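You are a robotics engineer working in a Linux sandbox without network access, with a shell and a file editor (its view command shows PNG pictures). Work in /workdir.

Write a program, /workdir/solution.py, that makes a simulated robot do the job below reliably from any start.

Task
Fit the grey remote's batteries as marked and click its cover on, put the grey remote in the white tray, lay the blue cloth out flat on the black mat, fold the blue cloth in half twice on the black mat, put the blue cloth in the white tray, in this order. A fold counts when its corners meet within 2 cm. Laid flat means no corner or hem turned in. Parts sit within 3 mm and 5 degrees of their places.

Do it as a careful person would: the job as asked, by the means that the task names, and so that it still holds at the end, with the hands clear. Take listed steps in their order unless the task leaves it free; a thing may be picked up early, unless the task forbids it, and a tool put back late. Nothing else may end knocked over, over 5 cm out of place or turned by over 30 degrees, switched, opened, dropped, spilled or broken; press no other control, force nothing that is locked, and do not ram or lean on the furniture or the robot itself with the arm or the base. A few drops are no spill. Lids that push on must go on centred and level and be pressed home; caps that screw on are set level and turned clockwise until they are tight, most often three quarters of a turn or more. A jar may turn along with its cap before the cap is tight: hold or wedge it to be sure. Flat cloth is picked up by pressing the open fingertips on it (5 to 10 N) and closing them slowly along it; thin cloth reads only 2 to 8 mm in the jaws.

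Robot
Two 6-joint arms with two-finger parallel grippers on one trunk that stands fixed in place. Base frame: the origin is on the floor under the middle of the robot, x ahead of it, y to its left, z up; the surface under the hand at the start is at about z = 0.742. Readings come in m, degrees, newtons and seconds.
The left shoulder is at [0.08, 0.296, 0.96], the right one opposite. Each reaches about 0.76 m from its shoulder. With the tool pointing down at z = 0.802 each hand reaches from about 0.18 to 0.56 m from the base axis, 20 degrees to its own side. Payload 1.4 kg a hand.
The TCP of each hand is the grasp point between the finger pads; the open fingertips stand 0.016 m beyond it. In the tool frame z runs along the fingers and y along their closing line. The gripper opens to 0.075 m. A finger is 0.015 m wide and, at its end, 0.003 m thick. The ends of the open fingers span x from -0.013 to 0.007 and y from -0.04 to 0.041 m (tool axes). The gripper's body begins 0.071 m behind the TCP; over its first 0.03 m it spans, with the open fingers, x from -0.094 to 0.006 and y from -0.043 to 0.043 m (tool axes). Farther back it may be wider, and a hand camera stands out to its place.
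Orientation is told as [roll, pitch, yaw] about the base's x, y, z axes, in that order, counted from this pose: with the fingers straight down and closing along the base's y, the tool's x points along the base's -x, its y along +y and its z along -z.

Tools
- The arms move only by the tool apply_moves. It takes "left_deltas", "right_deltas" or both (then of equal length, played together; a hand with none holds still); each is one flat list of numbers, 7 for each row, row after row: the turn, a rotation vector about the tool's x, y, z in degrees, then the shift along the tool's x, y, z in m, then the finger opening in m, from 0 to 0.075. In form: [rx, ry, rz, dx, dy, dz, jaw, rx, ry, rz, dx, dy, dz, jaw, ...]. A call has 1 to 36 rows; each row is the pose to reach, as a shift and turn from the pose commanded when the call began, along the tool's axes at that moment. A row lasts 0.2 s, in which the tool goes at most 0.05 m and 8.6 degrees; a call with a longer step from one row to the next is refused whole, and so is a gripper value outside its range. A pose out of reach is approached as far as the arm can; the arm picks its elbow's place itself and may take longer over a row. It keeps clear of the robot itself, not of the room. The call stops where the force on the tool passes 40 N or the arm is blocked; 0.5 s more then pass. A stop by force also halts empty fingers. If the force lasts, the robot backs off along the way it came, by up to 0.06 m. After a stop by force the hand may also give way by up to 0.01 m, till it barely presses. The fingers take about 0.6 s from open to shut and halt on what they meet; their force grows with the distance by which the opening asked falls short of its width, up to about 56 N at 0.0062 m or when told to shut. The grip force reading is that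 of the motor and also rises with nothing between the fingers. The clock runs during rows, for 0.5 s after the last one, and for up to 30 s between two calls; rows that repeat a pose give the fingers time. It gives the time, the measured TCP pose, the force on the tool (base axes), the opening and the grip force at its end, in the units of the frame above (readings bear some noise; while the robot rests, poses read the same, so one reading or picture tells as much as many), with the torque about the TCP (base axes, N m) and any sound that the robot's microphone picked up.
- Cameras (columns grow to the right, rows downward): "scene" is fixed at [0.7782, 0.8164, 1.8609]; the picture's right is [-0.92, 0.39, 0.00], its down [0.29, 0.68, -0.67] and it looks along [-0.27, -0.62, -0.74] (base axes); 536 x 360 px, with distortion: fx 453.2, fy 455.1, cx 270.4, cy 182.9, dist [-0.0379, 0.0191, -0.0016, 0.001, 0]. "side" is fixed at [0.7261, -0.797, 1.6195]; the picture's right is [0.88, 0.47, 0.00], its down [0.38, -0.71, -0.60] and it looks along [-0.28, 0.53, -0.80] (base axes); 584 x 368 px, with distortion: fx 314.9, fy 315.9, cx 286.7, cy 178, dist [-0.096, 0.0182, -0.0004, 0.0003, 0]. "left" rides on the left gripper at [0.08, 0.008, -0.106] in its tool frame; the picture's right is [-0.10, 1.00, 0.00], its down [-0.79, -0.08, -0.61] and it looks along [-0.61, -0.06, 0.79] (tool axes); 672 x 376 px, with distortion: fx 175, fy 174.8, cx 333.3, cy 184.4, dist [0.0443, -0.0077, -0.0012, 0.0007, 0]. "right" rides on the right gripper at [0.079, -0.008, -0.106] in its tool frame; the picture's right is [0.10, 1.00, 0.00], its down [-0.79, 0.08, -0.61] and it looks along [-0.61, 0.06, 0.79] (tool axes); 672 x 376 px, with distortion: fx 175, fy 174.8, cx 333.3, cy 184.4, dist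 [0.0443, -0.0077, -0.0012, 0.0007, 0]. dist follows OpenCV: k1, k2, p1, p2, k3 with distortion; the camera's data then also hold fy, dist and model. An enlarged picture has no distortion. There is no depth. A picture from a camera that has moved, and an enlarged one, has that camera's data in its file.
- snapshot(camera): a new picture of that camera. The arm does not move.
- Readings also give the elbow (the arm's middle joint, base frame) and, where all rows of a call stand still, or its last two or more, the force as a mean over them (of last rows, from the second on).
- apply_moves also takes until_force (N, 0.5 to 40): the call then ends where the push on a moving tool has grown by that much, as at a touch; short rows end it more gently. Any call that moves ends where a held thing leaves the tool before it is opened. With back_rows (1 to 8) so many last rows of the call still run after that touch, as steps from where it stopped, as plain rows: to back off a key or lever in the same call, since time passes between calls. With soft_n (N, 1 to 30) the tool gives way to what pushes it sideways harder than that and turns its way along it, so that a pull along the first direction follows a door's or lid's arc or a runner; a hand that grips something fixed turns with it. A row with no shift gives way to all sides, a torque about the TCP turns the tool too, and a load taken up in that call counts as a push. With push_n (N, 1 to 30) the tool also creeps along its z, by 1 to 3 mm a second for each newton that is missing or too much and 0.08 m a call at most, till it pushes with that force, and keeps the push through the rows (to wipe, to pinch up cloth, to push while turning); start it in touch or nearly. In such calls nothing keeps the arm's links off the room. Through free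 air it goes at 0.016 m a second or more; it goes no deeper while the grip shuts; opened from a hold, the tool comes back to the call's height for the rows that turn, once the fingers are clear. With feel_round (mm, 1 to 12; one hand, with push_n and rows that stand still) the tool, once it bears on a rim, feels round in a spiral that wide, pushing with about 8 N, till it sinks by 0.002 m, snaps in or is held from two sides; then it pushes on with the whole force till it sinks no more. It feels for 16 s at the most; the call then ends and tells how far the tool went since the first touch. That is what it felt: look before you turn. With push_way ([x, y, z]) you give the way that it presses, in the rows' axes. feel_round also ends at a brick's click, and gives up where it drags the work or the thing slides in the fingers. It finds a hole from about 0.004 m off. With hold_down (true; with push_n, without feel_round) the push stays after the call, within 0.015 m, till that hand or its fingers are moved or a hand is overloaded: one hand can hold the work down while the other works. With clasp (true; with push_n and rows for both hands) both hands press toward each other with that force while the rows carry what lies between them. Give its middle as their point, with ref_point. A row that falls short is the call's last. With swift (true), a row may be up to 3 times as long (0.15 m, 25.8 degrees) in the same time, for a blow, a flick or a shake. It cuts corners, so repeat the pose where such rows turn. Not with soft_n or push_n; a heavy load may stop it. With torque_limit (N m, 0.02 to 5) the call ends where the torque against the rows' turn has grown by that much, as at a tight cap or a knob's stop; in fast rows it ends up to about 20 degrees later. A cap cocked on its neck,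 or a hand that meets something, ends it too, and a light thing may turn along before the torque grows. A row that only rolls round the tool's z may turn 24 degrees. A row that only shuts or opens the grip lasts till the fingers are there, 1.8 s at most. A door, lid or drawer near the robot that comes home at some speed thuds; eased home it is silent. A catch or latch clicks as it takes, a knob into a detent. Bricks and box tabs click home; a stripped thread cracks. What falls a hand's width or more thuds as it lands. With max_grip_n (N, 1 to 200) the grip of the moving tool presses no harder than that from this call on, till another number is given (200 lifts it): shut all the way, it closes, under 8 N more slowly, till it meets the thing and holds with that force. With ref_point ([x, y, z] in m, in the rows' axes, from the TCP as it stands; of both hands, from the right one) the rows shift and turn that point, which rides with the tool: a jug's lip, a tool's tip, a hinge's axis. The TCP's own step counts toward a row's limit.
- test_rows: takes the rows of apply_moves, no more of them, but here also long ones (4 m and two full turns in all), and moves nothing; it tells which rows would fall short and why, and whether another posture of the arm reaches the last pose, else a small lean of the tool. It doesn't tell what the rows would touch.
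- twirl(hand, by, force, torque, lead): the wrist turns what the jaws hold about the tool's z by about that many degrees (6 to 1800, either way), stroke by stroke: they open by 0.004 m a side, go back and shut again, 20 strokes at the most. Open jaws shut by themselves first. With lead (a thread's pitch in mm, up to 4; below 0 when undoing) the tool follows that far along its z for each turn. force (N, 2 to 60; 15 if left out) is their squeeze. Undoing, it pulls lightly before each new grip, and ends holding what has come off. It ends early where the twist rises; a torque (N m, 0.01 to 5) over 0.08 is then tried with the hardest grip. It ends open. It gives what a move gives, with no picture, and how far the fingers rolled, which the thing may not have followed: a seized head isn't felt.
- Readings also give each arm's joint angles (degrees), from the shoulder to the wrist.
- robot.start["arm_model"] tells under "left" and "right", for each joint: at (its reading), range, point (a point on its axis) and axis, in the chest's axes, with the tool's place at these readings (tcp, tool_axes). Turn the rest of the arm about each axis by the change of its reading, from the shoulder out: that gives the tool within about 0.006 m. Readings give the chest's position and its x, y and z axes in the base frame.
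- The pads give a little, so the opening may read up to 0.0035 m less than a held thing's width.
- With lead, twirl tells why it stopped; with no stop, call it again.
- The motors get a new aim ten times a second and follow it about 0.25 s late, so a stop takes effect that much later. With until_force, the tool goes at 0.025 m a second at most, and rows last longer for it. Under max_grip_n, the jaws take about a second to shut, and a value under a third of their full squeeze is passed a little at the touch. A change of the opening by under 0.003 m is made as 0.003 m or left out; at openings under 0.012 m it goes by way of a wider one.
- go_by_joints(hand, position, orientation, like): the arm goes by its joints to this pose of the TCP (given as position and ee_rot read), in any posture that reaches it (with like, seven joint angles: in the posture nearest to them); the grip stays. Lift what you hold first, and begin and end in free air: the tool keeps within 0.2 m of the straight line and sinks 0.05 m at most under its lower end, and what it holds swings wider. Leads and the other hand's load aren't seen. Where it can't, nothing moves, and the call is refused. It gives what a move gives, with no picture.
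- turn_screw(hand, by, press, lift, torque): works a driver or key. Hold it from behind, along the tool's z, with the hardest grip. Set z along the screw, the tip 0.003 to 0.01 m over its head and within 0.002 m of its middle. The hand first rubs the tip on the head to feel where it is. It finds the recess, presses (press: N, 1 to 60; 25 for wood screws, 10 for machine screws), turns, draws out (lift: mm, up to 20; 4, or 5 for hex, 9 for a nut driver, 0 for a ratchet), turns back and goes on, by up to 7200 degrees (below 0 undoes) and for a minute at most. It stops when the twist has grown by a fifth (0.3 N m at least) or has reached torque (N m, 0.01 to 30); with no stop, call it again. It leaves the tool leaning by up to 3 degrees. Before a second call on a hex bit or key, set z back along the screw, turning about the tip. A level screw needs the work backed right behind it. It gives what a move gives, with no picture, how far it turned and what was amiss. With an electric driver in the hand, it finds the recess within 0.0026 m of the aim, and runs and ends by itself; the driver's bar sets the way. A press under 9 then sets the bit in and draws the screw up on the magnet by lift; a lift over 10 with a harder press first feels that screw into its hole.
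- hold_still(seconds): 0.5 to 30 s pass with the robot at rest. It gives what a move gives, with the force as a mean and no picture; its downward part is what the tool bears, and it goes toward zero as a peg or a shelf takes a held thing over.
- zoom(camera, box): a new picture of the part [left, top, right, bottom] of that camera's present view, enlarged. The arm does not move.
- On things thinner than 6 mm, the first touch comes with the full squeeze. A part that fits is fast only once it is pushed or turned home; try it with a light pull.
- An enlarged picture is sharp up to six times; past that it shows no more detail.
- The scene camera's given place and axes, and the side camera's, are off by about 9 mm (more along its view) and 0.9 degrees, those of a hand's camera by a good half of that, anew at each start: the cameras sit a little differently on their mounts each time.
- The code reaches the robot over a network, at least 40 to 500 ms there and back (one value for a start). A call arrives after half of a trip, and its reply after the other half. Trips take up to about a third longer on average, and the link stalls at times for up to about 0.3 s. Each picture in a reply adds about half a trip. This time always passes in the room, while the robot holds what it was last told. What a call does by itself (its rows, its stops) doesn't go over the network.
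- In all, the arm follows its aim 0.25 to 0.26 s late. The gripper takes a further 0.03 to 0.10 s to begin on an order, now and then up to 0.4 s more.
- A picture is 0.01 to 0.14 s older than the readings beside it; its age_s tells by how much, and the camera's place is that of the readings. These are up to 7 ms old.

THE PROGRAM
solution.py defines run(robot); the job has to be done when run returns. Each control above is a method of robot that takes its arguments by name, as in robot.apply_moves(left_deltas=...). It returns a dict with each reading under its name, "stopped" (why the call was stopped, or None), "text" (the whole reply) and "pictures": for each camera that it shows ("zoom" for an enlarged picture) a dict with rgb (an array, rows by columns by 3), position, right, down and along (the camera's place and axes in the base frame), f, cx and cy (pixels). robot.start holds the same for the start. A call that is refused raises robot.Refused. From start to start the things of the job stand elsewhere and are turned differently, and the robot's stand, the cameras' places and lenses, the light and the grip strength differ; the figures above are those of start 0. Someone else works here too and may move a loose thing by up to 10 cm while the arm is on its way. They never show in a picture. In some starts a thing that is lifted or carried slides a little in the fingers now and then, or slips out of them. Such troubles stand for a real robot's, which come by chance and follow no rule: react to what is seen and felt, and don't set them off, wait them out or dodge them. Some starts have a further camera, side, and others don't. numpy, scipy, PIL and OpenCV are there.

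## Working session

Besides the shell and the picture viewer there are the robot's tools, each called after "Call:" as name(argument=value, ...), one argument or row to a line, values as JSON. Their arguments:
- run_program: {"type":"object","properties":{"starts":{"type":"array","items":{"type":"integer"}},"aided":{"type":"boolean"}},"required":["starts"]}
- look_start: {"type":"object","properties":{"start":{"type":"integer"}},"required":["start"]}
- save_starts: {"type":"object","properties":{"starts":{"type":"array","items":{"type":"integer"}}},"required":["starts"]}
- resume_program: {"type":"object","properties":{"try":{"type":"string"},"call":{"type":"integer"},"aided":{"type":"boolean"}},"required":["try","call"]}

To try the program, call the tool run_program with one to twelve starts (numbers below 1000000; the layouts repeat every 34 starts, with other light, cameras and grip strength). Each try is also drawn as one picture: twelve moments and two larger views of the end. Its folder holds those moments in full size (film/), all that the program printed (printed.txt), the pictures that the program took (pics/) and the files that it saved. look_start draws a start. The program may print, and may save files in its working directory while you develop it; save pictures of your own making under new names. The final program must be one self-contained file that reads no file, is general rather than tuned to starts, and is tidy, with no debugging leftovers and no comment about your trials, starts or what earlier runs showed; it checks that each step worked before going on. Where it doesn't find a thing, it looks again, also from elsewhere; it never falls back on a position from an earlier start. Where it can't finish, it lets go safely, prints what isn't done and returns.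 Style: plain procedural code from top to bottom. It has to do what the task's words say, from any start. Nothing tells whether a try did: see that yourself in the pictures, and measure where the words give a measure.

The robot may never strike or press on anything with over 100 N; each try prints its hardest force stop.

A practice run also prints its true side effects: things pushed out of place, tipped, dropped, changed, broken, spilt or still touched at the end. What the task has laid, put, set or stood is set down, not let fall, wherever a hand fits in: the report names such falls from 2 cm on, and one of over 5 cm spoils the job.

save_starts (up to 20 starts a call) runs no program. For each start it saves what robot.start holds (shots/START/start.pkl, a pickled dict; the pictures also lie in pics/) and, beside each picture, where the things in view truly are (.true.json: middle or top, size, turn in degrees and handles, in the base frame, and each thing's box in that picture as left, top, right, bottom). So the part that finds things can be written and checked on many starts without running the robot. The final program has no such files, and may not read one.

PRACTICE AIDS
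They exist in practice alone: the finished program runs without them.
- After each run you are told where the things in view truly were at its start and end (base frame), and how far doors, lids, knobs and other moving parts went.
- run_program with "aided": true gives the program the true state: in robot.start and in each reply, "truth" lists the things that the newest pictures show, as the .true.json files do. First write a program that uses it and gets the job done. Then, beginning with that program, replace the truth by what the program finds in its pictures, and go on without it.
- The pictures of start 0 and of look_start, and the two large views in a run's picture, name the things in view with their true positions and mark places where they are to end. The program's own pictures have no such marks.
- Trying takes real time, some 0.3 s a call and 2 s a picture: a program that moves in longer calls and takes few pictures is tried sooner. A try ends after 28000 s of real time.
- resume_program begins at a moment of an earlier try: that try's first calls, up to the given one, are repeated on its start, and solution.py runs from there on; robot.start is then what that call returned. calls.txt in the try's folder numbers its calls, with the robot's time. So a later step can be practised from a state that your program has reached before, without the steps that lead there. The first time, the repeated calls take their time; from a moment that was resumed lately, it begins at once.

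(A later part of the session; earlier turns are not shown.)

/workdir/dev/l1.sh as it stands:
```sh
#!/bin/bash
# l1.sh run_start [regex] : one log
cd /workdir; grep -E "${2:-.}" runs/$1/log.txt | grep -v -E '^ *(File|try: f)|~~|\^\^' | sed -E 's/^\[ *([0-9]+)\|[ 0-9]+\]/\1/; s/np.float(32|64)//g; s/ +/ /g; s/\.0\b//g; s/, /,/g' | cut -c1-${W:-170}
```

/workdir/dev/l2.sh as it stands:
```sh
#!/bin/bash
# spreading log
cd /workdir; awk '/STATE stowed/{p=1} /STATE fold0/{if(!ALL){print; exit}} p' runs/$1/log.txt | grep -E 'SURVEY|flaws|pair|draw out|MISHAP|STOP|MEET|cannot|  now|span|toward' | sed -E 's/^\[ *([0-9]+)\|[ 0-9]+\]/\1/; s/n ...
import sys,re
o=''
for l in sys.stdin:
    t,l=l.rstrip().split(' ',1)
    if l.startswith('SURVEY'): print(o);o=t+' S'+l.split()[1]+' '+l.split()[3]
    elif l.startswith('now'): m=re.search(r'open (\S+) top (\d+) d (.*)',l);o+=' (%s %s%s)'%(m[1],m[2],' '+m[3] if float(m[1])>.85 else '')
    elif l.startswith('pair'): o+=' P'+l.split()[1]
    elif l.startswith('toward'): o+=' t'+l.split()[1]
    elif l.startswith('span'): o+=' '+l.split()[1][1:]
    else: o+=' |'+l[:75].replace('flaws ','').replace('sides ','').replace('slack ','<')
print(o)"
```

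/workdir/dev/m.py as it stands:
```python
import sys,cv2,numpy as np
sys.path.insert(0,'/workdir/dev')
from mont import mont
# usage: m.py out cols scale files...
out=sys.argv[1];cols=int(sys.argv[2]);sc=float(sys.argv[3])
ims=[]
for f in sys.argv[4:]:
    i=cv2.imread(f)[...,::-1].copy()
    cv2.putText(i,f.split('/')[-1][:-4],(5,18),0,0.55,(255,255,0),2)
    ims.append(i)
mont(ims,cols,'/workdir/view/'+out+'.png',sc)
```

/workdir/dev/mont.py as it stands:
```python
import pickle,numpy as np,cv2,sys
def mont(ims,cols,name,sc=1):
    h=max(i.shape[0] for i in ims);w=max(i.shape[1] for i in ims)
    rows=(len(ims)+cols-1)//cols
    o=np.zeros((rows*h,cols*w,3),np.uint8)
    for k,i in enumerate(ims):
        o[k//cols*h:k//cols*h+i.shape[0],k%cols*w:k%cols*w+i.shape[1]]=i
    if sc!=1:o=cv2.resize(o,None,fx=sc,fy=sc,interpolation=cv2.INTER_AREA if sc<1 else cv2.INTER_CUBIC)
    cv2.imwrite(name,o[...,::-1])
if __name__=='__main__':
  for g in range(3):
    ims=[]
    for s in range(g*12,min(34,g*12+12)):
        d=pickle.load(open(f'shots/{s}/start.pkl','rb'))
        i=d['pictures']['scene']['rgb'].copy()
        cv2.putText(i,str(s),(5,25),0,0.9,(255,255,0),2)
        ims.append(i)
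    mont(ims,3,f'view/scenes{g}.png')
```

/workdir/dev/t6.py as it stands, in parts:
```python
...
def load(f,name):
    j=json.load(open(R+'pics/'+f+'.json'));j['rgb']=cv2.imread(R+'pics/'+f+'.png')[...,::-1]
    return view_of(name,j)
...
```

```bash
cd /workdir; cat > dev/l4.py <<'E'
import re,glob,sys,numpy as np
# fold-2 log with corners relative to layer 1 (order: layers 1..4)
for d in sorted(glob.glob('/workdir/runs/%s_start*'%sys.argv[1])):
    if len(sys.argv)>2 and d.split('start')[-1] not in sys.argv[2:]: continue
    print('==',d.split('start')[-1]);on=False;last=None
    for l in open(d+'/log.txt'):
        m=re.match(r'\[ *(\d+)\|[ \d]+\] *(.*)',l)
        if not m: continue
        x=m[2];mm=re.match(r'(\w+) (\[\[.*?\]\]) open (\S+) top (\d+)',x)
        if mm: last=np.array(eval(mm[2]))
        if mm and mm[1]=='hung': hung=last
        if mm and mm[1]=='now' and float(mm[3])>.85: flat=last
        if x.startswith('STATE fold1') or (mm and mm[1]=='now' and not on and 'flat' not in dir()):
            on=True
            if 'flat' not in dir(): flat=None
            f=flat if flat is not None else None
            if f is None:
                r=np.argsort(last[:,1]);a,b=r[:2],r[2:];a=a[np.argsort(last[a,2])];b=b[np.argsort(-last[b,2])];o=[*a,*b]
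            else:
                r=np.argsort(f[:,1]);a,b=r[:2],r[2:];o=[*a[np.argsort(-f[a,0])],*b[np.argsort(f[b,0])]]
            q=last[o];print('  start  R1',q[0],'R2-1',q[1]-q[0]*[1,1,0],'L4',q[3],'L3-4',q[2]-q[3]*[1,1,0]);continue
        if x.startswith('STATE fold-') or x.startswith('STATE fold0'): on=False
        if not on: continue
        if mm:
            q=last[o]
            if mm[1] in('swept','pinned','lifted'): continue
            if np.ptp(q[:,1])>200: print('  %-7s'%mm[1],'R2-1',q[1]-q[0]*[1,1,0],'z1',q[0,2],'L3-4',q[2]-q[3]*[1,1,0],'z4',q[3,2])
            else: print('  %-7s'%mm[1],'z1 %2d'%q[0,2],' '.join('%3d,%3d,%2d|'%(*(v-q[0])[:2],v[2]) for v in q[1:]),'D%d'%max(np.linalg.norm(u-v) for u in q for v in q),'top',mm[4],'at',q[0,:2])
        elif re.match('nip|hem|MISHAP|STOP|apart',x): print('   ',re.sub(r' +',' ',x)[:110])
E
python3 dev/l4.py 136 74 75 76 77 79 81 82
```

```text
== 74
  start  R1 [569 168  -1] R2-1 [110  51  68] L4 [626 330  -1] L3-4 [-82 -44  -1]
    nip left 0.05 gap 0.0027 in 0 up -6 [0, 0, 0, 0, 0, 0, 0, 0]
  now     z1  5  21, 79,85| -77,131, 1|   8,106, 1| D152 top 85 at [ 456 -161]
    nip left 0.04 gap 0.0023 in 6 up -2 [3, 4, 6, 7, 7, 7]
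    MISHAP the cloth has moved
  now     R2-1 [  84 -154    2] z1 5 L3-4 [-41 280   3] z4 1
    nip left 0.04 gap 0.0023 in 9 up -6 [0, -2, -2, 3, 8, 11]
    nip right 0.04 gap 0.002 in 9 up -1 [3, 8, 10, 10, 11, 9]
  now     R2-1 [  18 -315    1] z1 1 L3-4 [ -6 305   8] z4 2
  start  R1 [ 331 -270    1] R2-1 [-8  0  3] L4 [335  44   1] L3-4 [-8  2  2]
  slid    R2-1 [-8  0  3] z1 1 L3-4 [-7 -5  5] z4 1
    nip right 0.04 gap 0.0029 in 6 up -2 [2, 3, 5, 6, 7, 6]
  taken   R2-1 [-8  0  3] z1 1 L3-4 [-11  -9  36] z4 17
    hem 0.038 left [333. 41. 744.] right [ 326. -272. 747.] end [ 356. -223. 747.]
  placed  z1  1  -8,  0, 3|  16, 25,29|  13, 44,25| D53 top 41 at [ 331 -270]
    apart [110, 80, 38, 28, 16, 8, -3, -21, -30, -20, -14]
  off     z1  1  -8, -1, 3|  23, -2,12|   1, 35,37| D50 top 44 at [ 331 -270]
  stroked z1  1  -8, -2, 3|  -2,-10, 2|   8,-11,23| D27 top 25 at [ 331 -270]
  stroked z1  1  -8, -1, 3|  -5, -8, 2|  21,-13,18| D34 top 27 at [ 331 -270]
  stroked z1  1  -8, -2, 1| -14,-15, 1|  15,-24,12| D33 top 25 at [ 331 -270]
  slid    z1  1 -13,  3, 1| -34,  3, 1|  -7, -3,15| D34 top 23 at [ 331 -270]
  slid    z1  1 -15,  3, 1| -50,  7, 1| -28, -1,13| D50 top 22 at [ 331 -270]
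  slid    z1  1   1, -2, 1| -30, -3, 1|  -6,-12,12| D31 top 24 at [ 330 -270]
  now     z1  1   1, -2, 1| -30, -3, 1|  -6,-12,12| D31 top 24 at [ 330 -270]
== 75
  start  R1 [ 332 -216    1] R2-1 [-6 -3  9] L4 [329  98   3] L3-4 [-2 -2  3]
  slid    R2-1 [-6 -3  9] z1 1 L3-4 [ 2 -4  5] z4 3
  slid    R2-1 [-6 -3  9] z1 1 L3-4 [ 0 -4  5] z4 3
  slid    R2-1 [-5 -3  9] z1 1 L3-4 [ -1 -13   5] z4 3
    nip right 0.04 gap 0.003 in 9 up -1 [3, 5, 6, 10, 10, 9]
  taken   R2-1 [-6 -2  8] z1 1 L3-4 [-12   3  38] z4 38
    hem 0.041 left [330. 97. 744.] right [ 328. -225. 747.] end [ 356. -173. 747.]
  placed  z1  1  -5, -2,10|  -1, 27,36|  12, 25,40| D47 top 40 at [ 330 -213]
    apart [108, 81, 33, 19, 8, 4, -5, -11, -8, -17, -30]
  off     z1  1  -6, -2, 2| -10,  0,10|   6, -2, 5| D16 top 38 at [ 330 -213]
  stroked z1  1  -6, -3, 2| -12,  0,11|  -2, -3, 6| D15 top 24 at [ 330 -213]
  stroked z1  1  -6, -3, 2| -12,  0,11|  17,-11, 3| D32 top 24 at [ 330 -213]
  stroked z1  1  -6, -4, 2| -12, -2,11|  12,-15, 3| D28 top 24 at [ 330 -213]
  now     z1  1  -6, -4, 2| -12, -2,11|  12,-15, 4| D28 top 23 at [ 330 -213]
    nip right 0.075 gap 0.0041 in 0 up -3 [0, 0, 0, 0, 0, 0, 0, 0, 0, 0, 0, 0]
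  taken   z1 14   5,  7,35|  -3, -2,30|   2,  1,25| D22 top 46 at [ 332 -213]
  placed  z1 16   7,  5,35|  -3, -1,29|   1,  1,25| D20 top 46 at [ 385 -540]
  off     z1  3   8,  2,30|  -5,  3,25|   6,-12,23| D28 top 44 at [ 382 -538]
  splayed z1  3  12, -7,16|  -5, -5,14|   8,-18,17| D24 top 29 at [ 387 -549]
  ironed  z1  3   5,  4,11|  -5,  5,11|   7, -8,10| D17 top 23 at [ 394 -555]
== 76
  start  R1 [ 328 -212    1] R2-1 [ 3 -5 21] L4 [331 101   1] L3-4 [-2 -7 16]
    nip right 0.04 gap 0.0024 in -5 up -1 [2, 3, 0, -3, -3, -5]
  taken   R2-1 [ 2 -2 21] z1 1 L3-4 [ 2 -1 41] z4 19
    hem 0.025 left [331. 101. 744.] right [ 332. -217. 747.] end [ 360. -180. 747.]
  placed  z1  1  -3, -4,13|  15, 14,38|  15, 29,24| D42 top 38 at [ 328 -212]
    apart [122, 97, 51, 36, 23, 14, 11, 3, -3, -1, -5]
  off     z1  1  -3, -3, 5|   4, -2, 6|   6, 10,19| D21 top 26 at [ 327 -213]
  stroked z1  1  -4, -2, 3|  -2, -1, 5|   1,  8,18| D18 top 26 at [ 328 -214]
  stroked z1  1  -4, -2, 3|  -2, -1, 5|  21,  2,19| D29 top 22 at [ 328 -214]
  stroked z1  1  -4, -2, 3|  -7, -1, 3|  11, -5,16| D22 top 21 at [ 328 -214]
  slid    z1  1  -5, -2, 4| -18,  4, 1|  -7,  0,15| D18 top 18 at [ 328 -214]
  slid    z1  1  -5, -2, 5| -19,  4, 1| -16,  4,15| D21 top 17 at [ 328 -214]
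  now     z1  1  -5, -2, 5| -19,  4, 1| -16,  4,15| D21 top 17 at [ 328 -214]
    nip right 0.075 gap 0.0046 in 0 up -2 [0, 0, 0, 0, 0, 0, 0, 0, 0, 0, 0, 0]
  taken   z1 24  -1, -2,29|  -7, -8,33|  -7, -7,52| D29 top 54 at [ 324 -197]
  placed  z1 20  -1, -2,27|  -6, -8,29|  -6, -8,50| D31 top 50 at [ 499 -526]
  off     z1  3   8,-14,16|  -7,-16,10| -13,-16,27| D31 top 43 at [ 497 -522]
    MISHAP the right hand cannot reach [ 0.518 -0.501 0.772]
  now     z1  3   8,-14,16|  -7,-16,10| -13,-16,27| D31 top 43 at [ 497 -522]
== 77
  start  R1 [ 330 -327    8] R2-1 [-3 -3 11] L4 [326 -11   4] L3-4 [-4 -5  3]
    nip right 0.04 gap 0.002 in 1 up -1 [2, 2, 0, -7, 2, 1]
  taken   R2-1 [-27  15   6] z1 12 L3-4 [-6  9 25] z4 30
    hem 0.032 left [326. -14. 744.] right [ 332. -330. 747.] end [ 360. -287. 747.]
  placed  z1 12 -27, 15, 6|   2, 34,24|   7, 37,17| D41 top 32 at [ 334 -324]
    apart [119, 90, 47, 35, 22, 13, 6, -5, -16]
  off     z1 10 -25, 15, 5|  -1,  9,21|  -2, 21, 7| D29 top 26 at [ 332 -324]
  stroked z1 10 -25, 15, 5|  -4,  3,20| -12, 19, 9| D29 top 23 at [ 332 -324]
  stroked z1  9 -22, 14, 6|  -3, -2,17|   0, 10, 8| D27 top 26 at [ 331 -325]
  stroked z1  7 -21, 15, 6|  -4, -4,12|  -2,  4,10| D26 top 27 at [ 330 -326]
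  slid    z1  7 -21, 14, 5|  -4, -5,12|  -2,  1,11| D26 top 26 at [ 330 -326]
  slid    z1  7 -21, 14, 5|  -4, -6,12|  -2,  0,11| D27 top 26 at [ 330 -326]
  now     z1  7 -21, 14, 5|  -4, -6,12|  -2,  0,11| D27 top 26 at [ 330 -326]
    MISHAP the corners do not lie together
  now     z1  7 -21, 14, 5|  -4, -6,12|  -2,  0,11| D27 top 26 at [ 330 -326]
    MISHAP the corners do not lie together
  now     z1  7 -21, 14, 5|  -4, -6,12|  -2,  0,11| D27 top 26 at [ 330 -326]
    nip right 0.075 gap 0.004 in 0 up -3 [0, 0, 0, 0, 0, 0, 0, 0, 0, 0, 0, 0]
  taken   z1 20  -2,  0,20|   4,  4,32|   8,  8,46| D28 top 46 at [ 325 -323]
  placed  z1 18  -2,  0,17|   3,  4,29|   8,  7,43| D28 top 43 at [ 445 -620]
  off     z1  4  -5,  6, 5|  10,  0,16|  12, -1,25| D27 top 29 at [ 437 -619]
    MISHAP the right hand cannot reach [ 0.473 -0.592 0.772]
  now     z1  4  -5,  6, 5|  10,  0,16|  12, -1,25| D27 top 29 at [ 437 -619]
== 79
  start  R1 [ 370 -250    9] R2-1 [-7 -5 15] L4 [370  64   2] L3-4 [ -5 -11   1]
    nip right 0.04 gap 0.0026 in 4 up -1 [2, 4, 7, 7, 6, 5]
  taken   R2-1 [-7 -5 15] z1 9 L3-4 [ 7  1 30] z4 25
    hem 0.036 left [370. 63. 744.] right [ 367. -255. 747.] end [ 396. -209. 747.]
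  placed  z1  9  -6, -5,16|   3, 31,37|  -4, 34,32| D42 top 37 at [ 370 -250]
    apart [119, 87, 44, 29, 16, 7, 5, -6, -15, -19]
  off     z1  7  -6, -4,13| -13, 18,16| -14, 24, 8| D29 top 21 at [ 369 -251]
  stroked z1  4  -5, -5, 7| -14, 18,12| -13, 24, 4| D30 top 20 at [ 367 -252]
  stroked z1  4  -5, -4, 7| -10, 19,14|  -2, 13, 6| D24 top 19 at [ 367 -253]
  stroked z1  2  -5, -5, 5| -14, 16,12|  -8,  7, 9| D23 top 19 at [ 367 -253]
  slid    z1  2  -5, -6, 4| -16, 13,10| -10,  0, 9| D22 top 21 at [ 367 -253]
  slid    z1  1  -5, -6, 3| -12, 11,12|  -5, -7, 6| D20 top 21 at [ 367 -253]
  now     z1  1  -5, -6, 3| -12, 11,12|  -5, -7, 6| D20 top 21 at [ 367 -253]
    nip right 0.075 gap 0.0042 in 0 up -2 [0, 0, 0, 0, 0, 0, 0, 0, 0, 0, 0, 0]
  taken   z1 17   0,  0,23|   1,  2,30|   1,  0,36| D19 top 36 at [ 365 -253]
  placed  z1  6  -4, -6,22|  -2, -4,28|  -3, -6,35| D29 top 36 at [ 443 -566]
  off     z1  9   2,-10, 7|  -6, -1,11|  -2, -8,24| D17 top 31 at [ 435 -565]
  splayed z1 10   2,-13, 3|  -8, -2,12|   7,-17,15| D21 top 25 at [ 429 -558]
  ironed  z1  6   4,-12, 3|  -8, -1, 7|   5,-19,10| D22 top 24 at [ 433 -553]
== 81
  start  R1 [ 338 -208    9] R2-1 [-10 -10   7] L4 [330  97   1] L3-4 [-4 -3  5]
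  slid    R2-1 [-10 -10   7] z1 9 L3-4 [-4 -5  5] z4 1
    nip right 0.04 gap 0.0026 in 5 up -2 [3, 4, 5, 7, 5, 6]
  taken   R2-1 [-10 -10   6] z1 8 L3-4 [-20 -14  38] z4 34
    hem 0.037 left [332. 95. 744.] right [ 331. -219. 747.] end [ 360. -172. 747.]
  placed  z1 11 -11,-10,16| -12, 21,34|   3, 32,40| D50 top 40 at [ 339 -207]
    apart [118, 86, 43, 28, 15, 7, 3, -13, -21, -13, -14]
  off     z1  9 -10, -9, 7|  -2,-16,12|   5, -3,32| D29 top 40 at [ 339 -208]
  stroked z1  7 -12,-14, 9|  -8,-22,13| -10,-14,22| D24 top 22 at [ 337 -205]
  stroked z1  7 -10,-16, 9|   2,-36, 5|  19,-40,10| D44 top 21 at [ 337 -205]
  stroked z1  6 -11,-15, 6|   1,-38, 3|  13,-41, 7| D43 top 21 at [ 338 -206]
  slid    z1  7 -14, -9, 8|  -6,-23,12|   2,-19,20| D24 top 24 at [ 339 -205]
  slid    z1  6 -14,-10, 8|  -9,-22,12|  -8,-14,20| D24 top 24 at [ 339 -205]
  slid    z1  4 -16,-16, 5| -12,-27,10| -12,-19,18| D30 top 24 at [ 339 -205]
  now     z1  4 -16,-16, 5| -12,-27,10| -12,-19,18| D30 top 24 at [ 339 -205]
    nip right 0.075 gap 0.0048 in 0 up -3 [0, 0, 0, 0, 0, 0, 0, 0, 0, 0, 0, 0]
  taken   z1 16 -15,-18,36| -15,-21,33| -14,-21,54| D45 top 54 at [ 345 -204]
  placed  z1 15 -17,-17,34| -17,-20,32| -16,-20,54| D46 top 54 at [ 430 -504]
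  off     z1  8 -10,-24,12| -13,-26,14| -11,-30,31| D39 top 39 at [ 421 -500]
  splayed z1  7 -13,-24, 7| -10,-30, 3|  -6,-32,15| D33 top 25 at [ 413 -492]
  ironed  z1  6 -11,-23, 4| -10,-30, 3|  -8,-33, 8| D34 top 24 at [ 418 -486]
== 82
  start  R1 [ 330 -165    1] R2-1 [-4 -1  6] L4 [328 152   1] L3-4 [-2 -8  1]
    nip right 0.04 gap 0.0046 in 4 up -2 [2, 4, 5, 6, 6, 7]
  taken   R2-1 [-4 -1  6] z1 1 L3-4 [-3  1 15] z4 12
    hem 0.035 left [329. 150. 744.] right [ 329. -166. 747.] end [ 359. -120. 747.]
  placed  z1  1  -3,  0, 8|  -1, 47,26|   1, 50,21| D53 top 38 at [ 330 -165]
    apart [110, 85, 38, 23, 12, 6, -3, -14, -12, -12, -29]
  off     z1  1  -3, -1, 3|   1,  4,21|   3, 20,25| D31 top 44 at [ 330 -165]
  stroked z1  1  -3, -1, 3|  -1, -1,16|   6, -1,13| D15 top 34 at [ 330 -165]
  stroked z1  1  -3, -1, 3|   0, -1,16|  18, -4, 9| D22 top 25 at [ 330 -165]
  stroked z1  1  -3, -2, 2|  -2, -3,16|  16, -8,10| D21 top 25 at [ 330 -165]
  slid    z1  1 -13,  3, 2| -20,  8,16|  -5,  2, 9| D26 top 26 at [ 330 -165]
  slid    z1  1 -15,  3, 1| -30,  7,13| -17,  0, 8| D33 top 22 at [ 330 -165]
  slid    z1  1 -15,  3, 1| -35,  7,11| -29,  4, 9| D37 top 21 at [ 330 -165]
  now     z1  1 -15,  3, 1| -35,  7,11| -29,  4, 9| D37 top 21 at [ 330 -165]
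    nip right 0.075 gap 0.0042 in 0 up -2 [0, 0, 0, 0, 0, 0, 0, 0, 0, 0, 0, 0]
  taken   z1 17  -2, -2,27|  -4, -4,29|  -3, -1,56| D39 top 56 at [ 319 -139]
  placed  R2-1 [  -9 -205   24] z1 -1 L3-4 [ 1 -3 27] z4 53
  off     R2-1 [  -5 -212    8] z1 -1 L3-4 [11  4 17] z4 39
  splayed R2-1 [  12 -222    3] z1 -1 L3-4 [18 11  3] z4 13
  ironed  R2-1 [  24 -216    3] z1 -1 L3-4 [16  7  5] z4 13
    MISHAP the cloth does not lie in the tray
  now     R2-1 [  24 -216    3] z1 -1 L3-4 [16  7  5] z4 13
```

```bash
cd /workdir
for s in 73 72 78; do echo == $s; dev/l2.sh 136_start$s | cut -c1-200; done; for s in 74 75 77 78 79 82; do echo == $s; dev/l1.sh 136_start$s | awk '/STATE fold0/{p=1} /STATE fold[1-]/{p=0} p' | grep -E 'nip|lacking|MISHAP|STOP|>>' | head -9; done
```

```text
== 73

370 S1 0.23 (0.24 61)
370 S2 0.22
420 S3 0.18 (0.2 67) P3.44 .316 t1
515 S4 0.55 (0.55 30) P1.57 .27 t-1
586 S5 0.98 (0.95 17 [266,278,310,313,395,428]) |[ 5 6 -5 24] 9 [309 313 304 300] <9
615 S6 0.97 (0.94 12 [265,265,310,312,388,423]) |[ 6 7 0 22] 6 [296 318 306 302] <10 P0.79 .259 t1
686 S7 0.97 (0.95 20 [273,280,289,292,372,427]) |[ 2 14 3 28] 9 [304 297 307 316] <11
739 S8 0.99 (0.95 14 [276,279,293,294,377,428]) |[ 5 16 -1 29] 6 [304 310 309 311] <12 P1.28 |>> 514 MEET |>> 518 MEET |>> 526 MEET |>> 531 MEET |MISHAP the right hand was stopped on its way |>> 533 M
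795 S9 0.98 (0.95 22 [280,288,289,295,377,435]) |[-5 14 2 30] 11 [299 303 310 316] <13
848 S10 0.98 (0.92 13 [269,272,296,300,375,427]) |[ 2 14 -0 27] 4 [302 311 308 303] <14 P2.11 .228 t-1
918 S11 1.00 (0.96 30 [266,276,309,311,386,432]) |[ 5 5 18 19] 10 [295 316 318 313] <15
971 S12 1.01 (0.97 14 [277,281,308,312,393,437]) |[ 3 5 -1 23] 6 [311 315 305 312] <16
1000 S13 0.99 (0.96 14 [268,268,311,313,381,435]) |[ 5 8 2 23] 10 [300 319 311 304] <16 P0.61 .265 t1
1076 S14 1.00 (0.97 24 [279,294,297,299,386,439]) |[ 8 13 4 25] 7 [311 311 301 315] <16
1128 S15 0.99 (0.95 18 [275,283,295,304,387,430]) |[ 7 19 1 12] 6 [302 320 310 299] <16
1182 S16 1.00 (0.96 13 [277,287,288,298,383,428]) |[ 2 12 2 20] 4 [309 310 306 309] <16
== 72

404 S1 0.26 (0.25 56)
404 S2 0.24
456 S3 0.28 (0.32 74) P2.32 |>> 348 MEET |MISHAP the right arm was stopped on its way
510 S4 0.18 (0.21 59) P1.81 .192 t-1
592 S5 0.28 (0.31 48) |draw out left 3 -19 -1.22
636 S6 0.30 (0.33 45) P1.07 .321 t1
714 S7 0.61 (0.61 28) P2.7 .26 t-1
788 S8 0.95 (0.91 19 [284,284,290,310,387,437]) |[16 7 2 -1] 11 [287 305 301 311] <9
818 S9 0.97 (0.94 19 [290,294,302,310,406,438]) |[15 3 2 -5] 11 [295 316 297 307] <10 P0.84 |MISHAP the cloth has moved
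830 S10 0.97 (0.94 19 [290,294,302,310,406,438]) |[15 3 2 -5] 11 [295 317 297 307] <11
859 S11 0.98 (0.94 19 [290,294,301,310,407,438]) |[15 2 2 -5] 11 [297 317 297 308] <12 P0.82 |STOP stopped in row 3 (left hand): the arm was blocked; the commanded pose  |STOP stopped in row 1 (left h
953 S12 0.95 (0.92 17 [275,294,294,312,396,433]) |[13 5 2 -4] 5 [299 307 310 287] <13
982 S13 0.98 (0.94 17 [281,294,298,312,402,434]) |[16 5 3 -3] 5 [302 317 308 292] <14 P1.58 .244 t1
1054 S14 0.97 (0.94 17 [278,288,303,303,396,431]) |[13 -4 8 6] 7 [306 294 300 315] <15
== 78

328 S1 0.20 (0.2 79)
328 S2 0.19 |STOP stopped in row 1 (left hand): the force on the tool passed its limit a |MISHAP the left arm was stopped on its way
349 S3 0.13 (0.2 79)
349 S4 0.19
406 S5 0.17 (0.18 73) P2.88 |>> 347 MEET .31 t1
492 S6 0.41 (0.42 35) P2.55 |MISHAP the cloth has moved
505 S7 0.41 (0.42 35) P2.26 |MISHAP the cloth has moved
517 S8 0.41 (0.42 35) |draw out left 2 -35 -1.07
558 S9 0.33 (0.34 57) P0.64 .392 t1
631 S10 0.35 (0.36 36) P3.5 .308 t-1
709 S11 0.84 (0.82 23) P2.43 .25 t1
806 S12 0.94 (0.9 20 [277,286,294,299,398,419]) |[10 2 10 3] 4 [298 304 288 308] <9 |cannot smooth [0.3264 0.1004 0.744 ]
834 S13 0.93 (0.9 20 [277,288,294,300,398,421]) |[10 1 7 2] 4 [298 302 290 306] <10 P0.49 |MISHAP the cloth is not where it was
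846 S14 0.49 (0.9 20 [277,288,294,300,398,421]) P0.11 |MISHAP the cloth has moved
857 S15 0.94 (0.9 20 [277,288,294,300,398,421]) |[11 3 7 3] 4 [297 304 290 307] <11
== 74
567 lacking 5 1
585 nip left 0.04 gap 0 in 0 up -5 [0,0,0,0,0,0]
585 MISHAP the cloth could not be pinched
596 lacking 10 1
603 >> 390 left tool
614 nip left 0.04 gap 0.0022 in 0 up -5 [0,0,0,0,0,0]
617 lacking 0 1
636 nip right 0.04 gap 0.0023 in 0 up -2 [0,0,0,0,0,0]
== 75
762 lacking 4 1
773 >> 447 left tool
785 >> 453 left tool
788 nip left 0.04 gap 0 in 0 up -2 [0,0,0,0,0,0]
788 MISHAP the cloth could not be pinched
801 lacking 9 1
821 nip left 0.04 gap 0.0022 in 0 up -2 [0,0,0,0,0,0]
825 lacking 0 1
834 >> 490 left tool
== 77
909 lacking 0 -1
930 nip left 0.04 gap 0.002 in 0 up -4 [0,0,0,0,0,0]
934 lacking 2 -1
942 >> 579 left tool
956 >> 586 left tool
958 nip right 0.04 gap 0 in 0 up -2 [0,0,0,0,0,0]
958 MISHAP the cloth could not be pinched
1124 lacking 0 1
1147 nip left 0.04 gap 0 in 0 up -4 [0,0,0,0,0,0]
== 78
860 lacking 9 1
869 >> 648 left tool
878 nip left 0.04 gap 0.0024 in 0 up -5 [0,0,0,0,0,0]
883 lacking 2 1
892 >> 667 left tool
894 >> 669 left tool
901 nip right 0.04 gap 0 in 0 up 0 [0,0,0,0,0,0]
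901 MISHAP the cloth could not be pinched
1014 lacking 9 1
== 79
953 lacking 3 1
974 nip left 0.04 gap 0 in 0 up -4 [0,0,0,0,0,0]
974 MISHAP the cloth could not be pinched
987 lacking 8 1
1011 nip left 0.04 gap 0.0022 in 0 up -4 [0,0,0,0,0,0]
1014 lacking 0 1
1036 nip right 0.04 gap 0.0022 in 0 up -1 [0,0,0,0,0,0]
== 82
770 lacking 0 1
785 >> 437 left tool
794 nip left 0.04 gap 0.0022 in 0 up -5 [0,0,0,0,0,0]
798 lacking 0 1
813 >> 456 left tool
822 nip right 0.04 gap 0 in 0 up -1 [0,0,0,0,0,0]
822 MISHAP the cloth could not be pinched
918 lacking 0 1
940 nip left 0.04 gap 0.0022 in 0 up -5 [0,0,0,0,0,0]
```

```bash
cd /workdir; python3 dev/m.py out 5 0.8 runs/136_start73/s00[5-9].png runs/136_start73/s01[0-4].png runs/136_start72/s008.png runs/136_start72/s012.png runs/136_start72/s014.png runs/136_start78/s012.png runs/136_start78/s014.png; dev/l1.sh 136_start73 ' now|smoothed' | tail -24 | cut -c1-90
```

```text
586 now [[622,-196,10],[310,-181,1],[343,128,1],[615,70,2]] open 0.95 top 17 d [266,278,31
611 smoothed [[623,-196,10],[313,-171,1],[361,135,1],[617,69,1]] open 0.94 top 12 d [265,2
615 now [[623,-196,10],[313,-171,1],[361,135,1],[617,69,1]] open 0.94 top 12 d [265,265,31
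686 now [[621,-213,7],[330,-192,1],[329,97,1],[599,65,1]] open 0.95 top 20 d [273,280,289,
711 smoothed [[619,-213,7],[328,-199,1],[319,91,1],[599,65,1]] open 0.95 top 20 d [279,282
735 smoothed [[620,-210,7],[328,-199,1],[321,95,1],[598,64,1]] open 0.95 top 14 d [276,279
739 now [[620,-210,7],[328,-199,1],[321,95,1],[598,64,1]] open 0.95 top 14 d [276,279,293,
795 now [[620,-210,7],[326,-196,1],[308,92,8],[595,68,1]] open 0.95 top 22 d [280,288,289,
820 smoothed [[614,-212,7],[324,-199,1],[308,92,8],[595,68,1]] open 0.95 top 17 d [281,289
844 smoothed [[620,-202,7],[324,-199,1],[321,101,7],[590,65,2]] open 0.92 top 13 d [269,27
848 now [[620,-202,7],[324,-199,1],[321,101,7],[590,65,2]] open 0.92 top 13 d [269,272,296
918 now [[639,-182,13],[328,-180,1],[339,129,6],[611,83,1]] open 0.96 top 30 d [266,276,30
943 smoothed [[644,-191,11],[336,-183,1],[340,129,5],[614,81,1]] open 0.96 top 25 d [273,2
967 smoothed [[644,-191,11],[336,-183,1],[347,130,5],[624,85,2]] open 0.97 top 14 d [277,2
971 now [[644,-191,11],[336,-183,1],[347,130,5],[624,85,2]] open 0.97 top 14 d [277,281,30
996 smoothed [[647,-189,10],[337,-178,1],[357,135,5],[619,78,3]] open 0.96 top 14 d [268,2
1000 now [[647,-189,10],[337,-178,1],[357,135,5],[619,78,3]] open 0.96 top 14 d [268,268,3
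1076 now [[622,-219,9],[328,-202,1],[316,95,10],[612,60,1]] open 0.97 top 24 d [279,294,29
1101 smoothed [[619,-220,10],[327,-203,1],[315,95,8],[612,60,1]] open 0.99 top 23 d [280,2
1125 smoothed [[622,-210,9],[327,-203,1],[327,101,8],[607,65,1]] open 0.95 top 18 d [275,2
1128 now [[622,-210,9],[327,-203,1],[327,101,8],[607,65,1]] open 0.95 top 18 d [275,283,29
1154 smoothed [[618,-214,9],[331,-202,1],[323,96,8],[607,65,1]] open 0.95 top 14 d [279,28
1178 smoothed [[618,-213,10],[331,-202,1],[323,96,8],[607,64,1]] open 0.96 top 13 d [277,2
1182 now [[618,-213,10],[331,-202,1],[323,96,8],[607,64,1]] open 0.96 top 13 d [277,287,28
```

View /workdir/view/out.png

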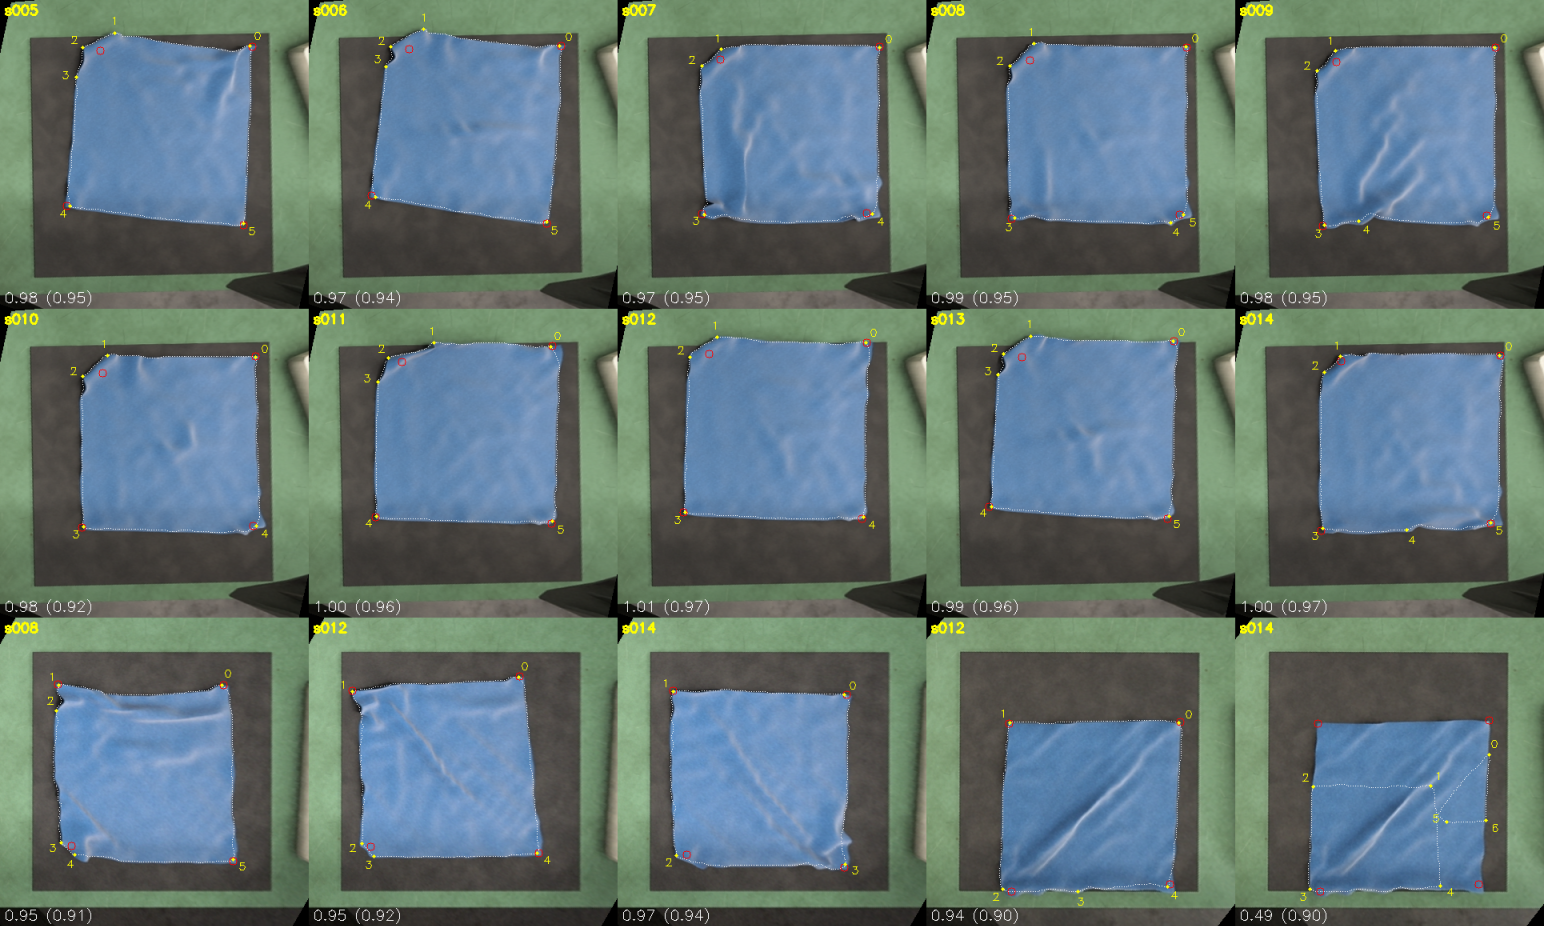

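```bash
cd /workdir; dev/l1.sh 136_start78 'STOP|MISHAP|SURVEY 1[345]' | cut -c1-420 | head -12; W=600 dev/l1.sh 136_start78 'STOP' | head -2; W=700 dev/l1.sh 136_start72 'STOP' | head -3; python3 - <<'E'
exec(open('/workdir/dev/hd.py').read())
cloth,t,tt,mat,views=pickle.load(open('/workdir/runs/136_start78/s014.sv','rb'))
ims=[cv2.resize(v.rgb[...,::-1],(480,300)) for v in views];print([v.name for v in views])
cloth,t,tt,mat,views=pickle.load(open('/workdir/runs/136_start78/s013.sv','rb'))
im2=[cv2.resize(v.rgb[...,::-1],(480,300)) for v in views]
cv2.imwrite('/workdir/view/a.png',np.vstack([np.hstack(ims),np.hstack(im2)]))
E
grep -n "def shades" -A22 src/30_camera.py | head -60; grep -n "def learn_tint" -A14 src/30_camera.py
```

```text
341 STOP stopped in row 1 (left hand): the force on the tool passed its limit at 40 N (the readings are from after the stop); the commanded pose is now the measured one [
341 MISHAP the left arm was stopped on its way
499 MISHAP the cloth has moved
511 MISHAP the cloth has moved
834 SURVEY 13 area 0.93 [(0,89,4),(1,95,2),(2,92,5),(3,94,0)]
840 MISHAP the cloth is not where it was
846 SURVEY 14 area 0.49 [(0,38,4),(1,89,4),(2,96,1),(3,94,4),(4,93,2),(5,146,15),(6,93,1)]
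852 MISHAP the cloth has moved
857 SURVEY 15 area 0.94 [(0,93,4),(1,94,3),(2,92,6),(3,94,4)]
901 MISHAP the cloth could not be pinched
1174 MISHAP a layer stayed behind
341 STOP stopped in row 1 (left hand): the force on the tool passed its limit at 40 N (the readings are from after the stop); the commanded pose is now the measured one [([0.6844,0.3153,0.8942],[10.2,0.6,1.2],[0.01,0.06,0],[-1.4,64.9,0,30.4,45.9,89.8,-0.7],array([-2.,61.,35.,45.,90.,-1.])),([0.2703,-0.4022,0.9991],[0.2,0.7,0.8],[-0.01,0,0.03],[-25.5,-5.4,0,104.5,73.8,86.8,-14.2],array([-25.,-5.,104.,74.,87.,-14.]))]
878 STOP stopped in row 3 (left hand): the arm was blocked; the commanded pose is now the measured one [([0.6274,0.0506,0.7683],[-4.1,1.6,2.8],[0.01,-0.02,0.03],[15.4,70.4,0,54,17.2,48.1,-41.6],array([ 15.,71.,53.,18.,47.,-42.])),([0.2689,-0.4255,1.0037],[1,0,-0.2],[-0.01,0.01,-0.03],[-31.4,-7.3,0,105.1,70.9,84.6,-18.5],array([-31.,-7.,105.,71.,85.,-18.]))]
895 STOP stopped in row 1 (left hand): the arm was blocked; the commanded pose is now the measured one [([0.6357,0.0449,0.7684],[-6.4,2.3,2],[0.02,-0.05,-0.04],[15.7,73,0,49.3,18.4,48,-40.6],array([ 16.,76.,42.,24.,51.,-42.])),([0.269,-0.4254,1.0037],[0.6,0,-1.2],[0,0.01,0],[-31.4,-7.3,0,105.1,70.8,84.6,-18.5],array([-31.,-7.,105.,71.,85.,-18.]))]
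897 STOP stopped in row 3 (left hand): the arm was blocked; the commanded pose is now the measured one [([0.6346,0.0445,0.7689],[-4.1,1.2,2.2],[0.04,0.06,0],[15.9,72,0,51.2,17,48.6,-40.6],array([ 16.,73.,49.,18.,48.,-41.])),([0.269,-0.4254,1.0037],[0.5,-0.6,-0.4],[-0.03,0.01,0.01],[-31.4,-7.3,0,105.1,70.8,84.6,-18.5],array([-31.,-7.,105.,71.,85.,-19.]))]
['scene', 'side', 'left', 'right']
124:def shades(view, blur=0.8):
125-    """Brightness and colour shares of a picture, NaN where the robot hides the room."""
126-    rgb = cv2.GaussianBlur(view.rgb.astype(np.float32), (0, 0), blur) / S.tint[view.name] + 2
127-    rgb[hidden_by_robot(view)] = np.nan
128-    red, green, blue = np.moveaxis(rgb / rgb.sum(2, keepdims=True), 2, 0)
129-    greenness = green - (red + blue) / 2
130-    return SimpleNamespace(light=rgb.mean(2), green=greenness, blue=blue - red - 0.35 * greenness, red=red - green,
131-                           pale=rgb.min(2) / np.nanpercentile(rgb[::4, ::4, 1], 80))
132-
133-
134-def outline(size_x, size_y, count, margin=0.03):
135-    """Points along the edges of a centred rectangle, and the outward direction at each."""
136-    along = np.linspace(margin - 0.5, 0.5 - margin, count)
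137-    points, outward = [], []
138-    for direction in (X, Y, -X, -Y):
139-        points.append((direction / 2 + np.outer(along, np.cross(Z, direction))) * [size_x, size_y, 0])
140-        outward.append(np.tile(direction, (count, 1)))
141-    return np.vstack(points), np.vstack(outward)
142-
143-
144-def find_edges(image, middle, normal, reach, or_falls=False):
145-    """Where the image rises most steeply along each normal, within `reach` pixels, and by how much."""
146-    offsets = np.arange(-reach - 2, reach + 2.1, 0.5)
191:def learn_tint(view):
192-    """The mat is grey, so its colour in a picture is the camera's colour cast."""
193-    pixels = project(view, carry(S.mat, MAT_EDGE * 0.9))
194-    colour = np.array([np.nanmedian(sample(view.rgb[..., k], pixels)) for k in range(3)], np.float32)
195-    S.tint[view.name] = colour / colour.mean()
196-
197-
198-def pose_from_mat(view, reaches=(10, 5, 2.5, 2.5)):
199-    """The camera pose at which the mat's edges fit the picture, and how firmly they fix it; None if they don't."""
200-    seen, step = shades(view), np.zeros(6)
201-    trial = SimpleNamespace(lens=view.lens, pose=view.pose)
202-
203-    def misses(step):
204-        trial.pose = view.pose @ nudge(step)
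205-        return np.r_[edge_misses(trial, S.mat, *edges), step / [50, 50, 50, 10, 10, 10]]
```

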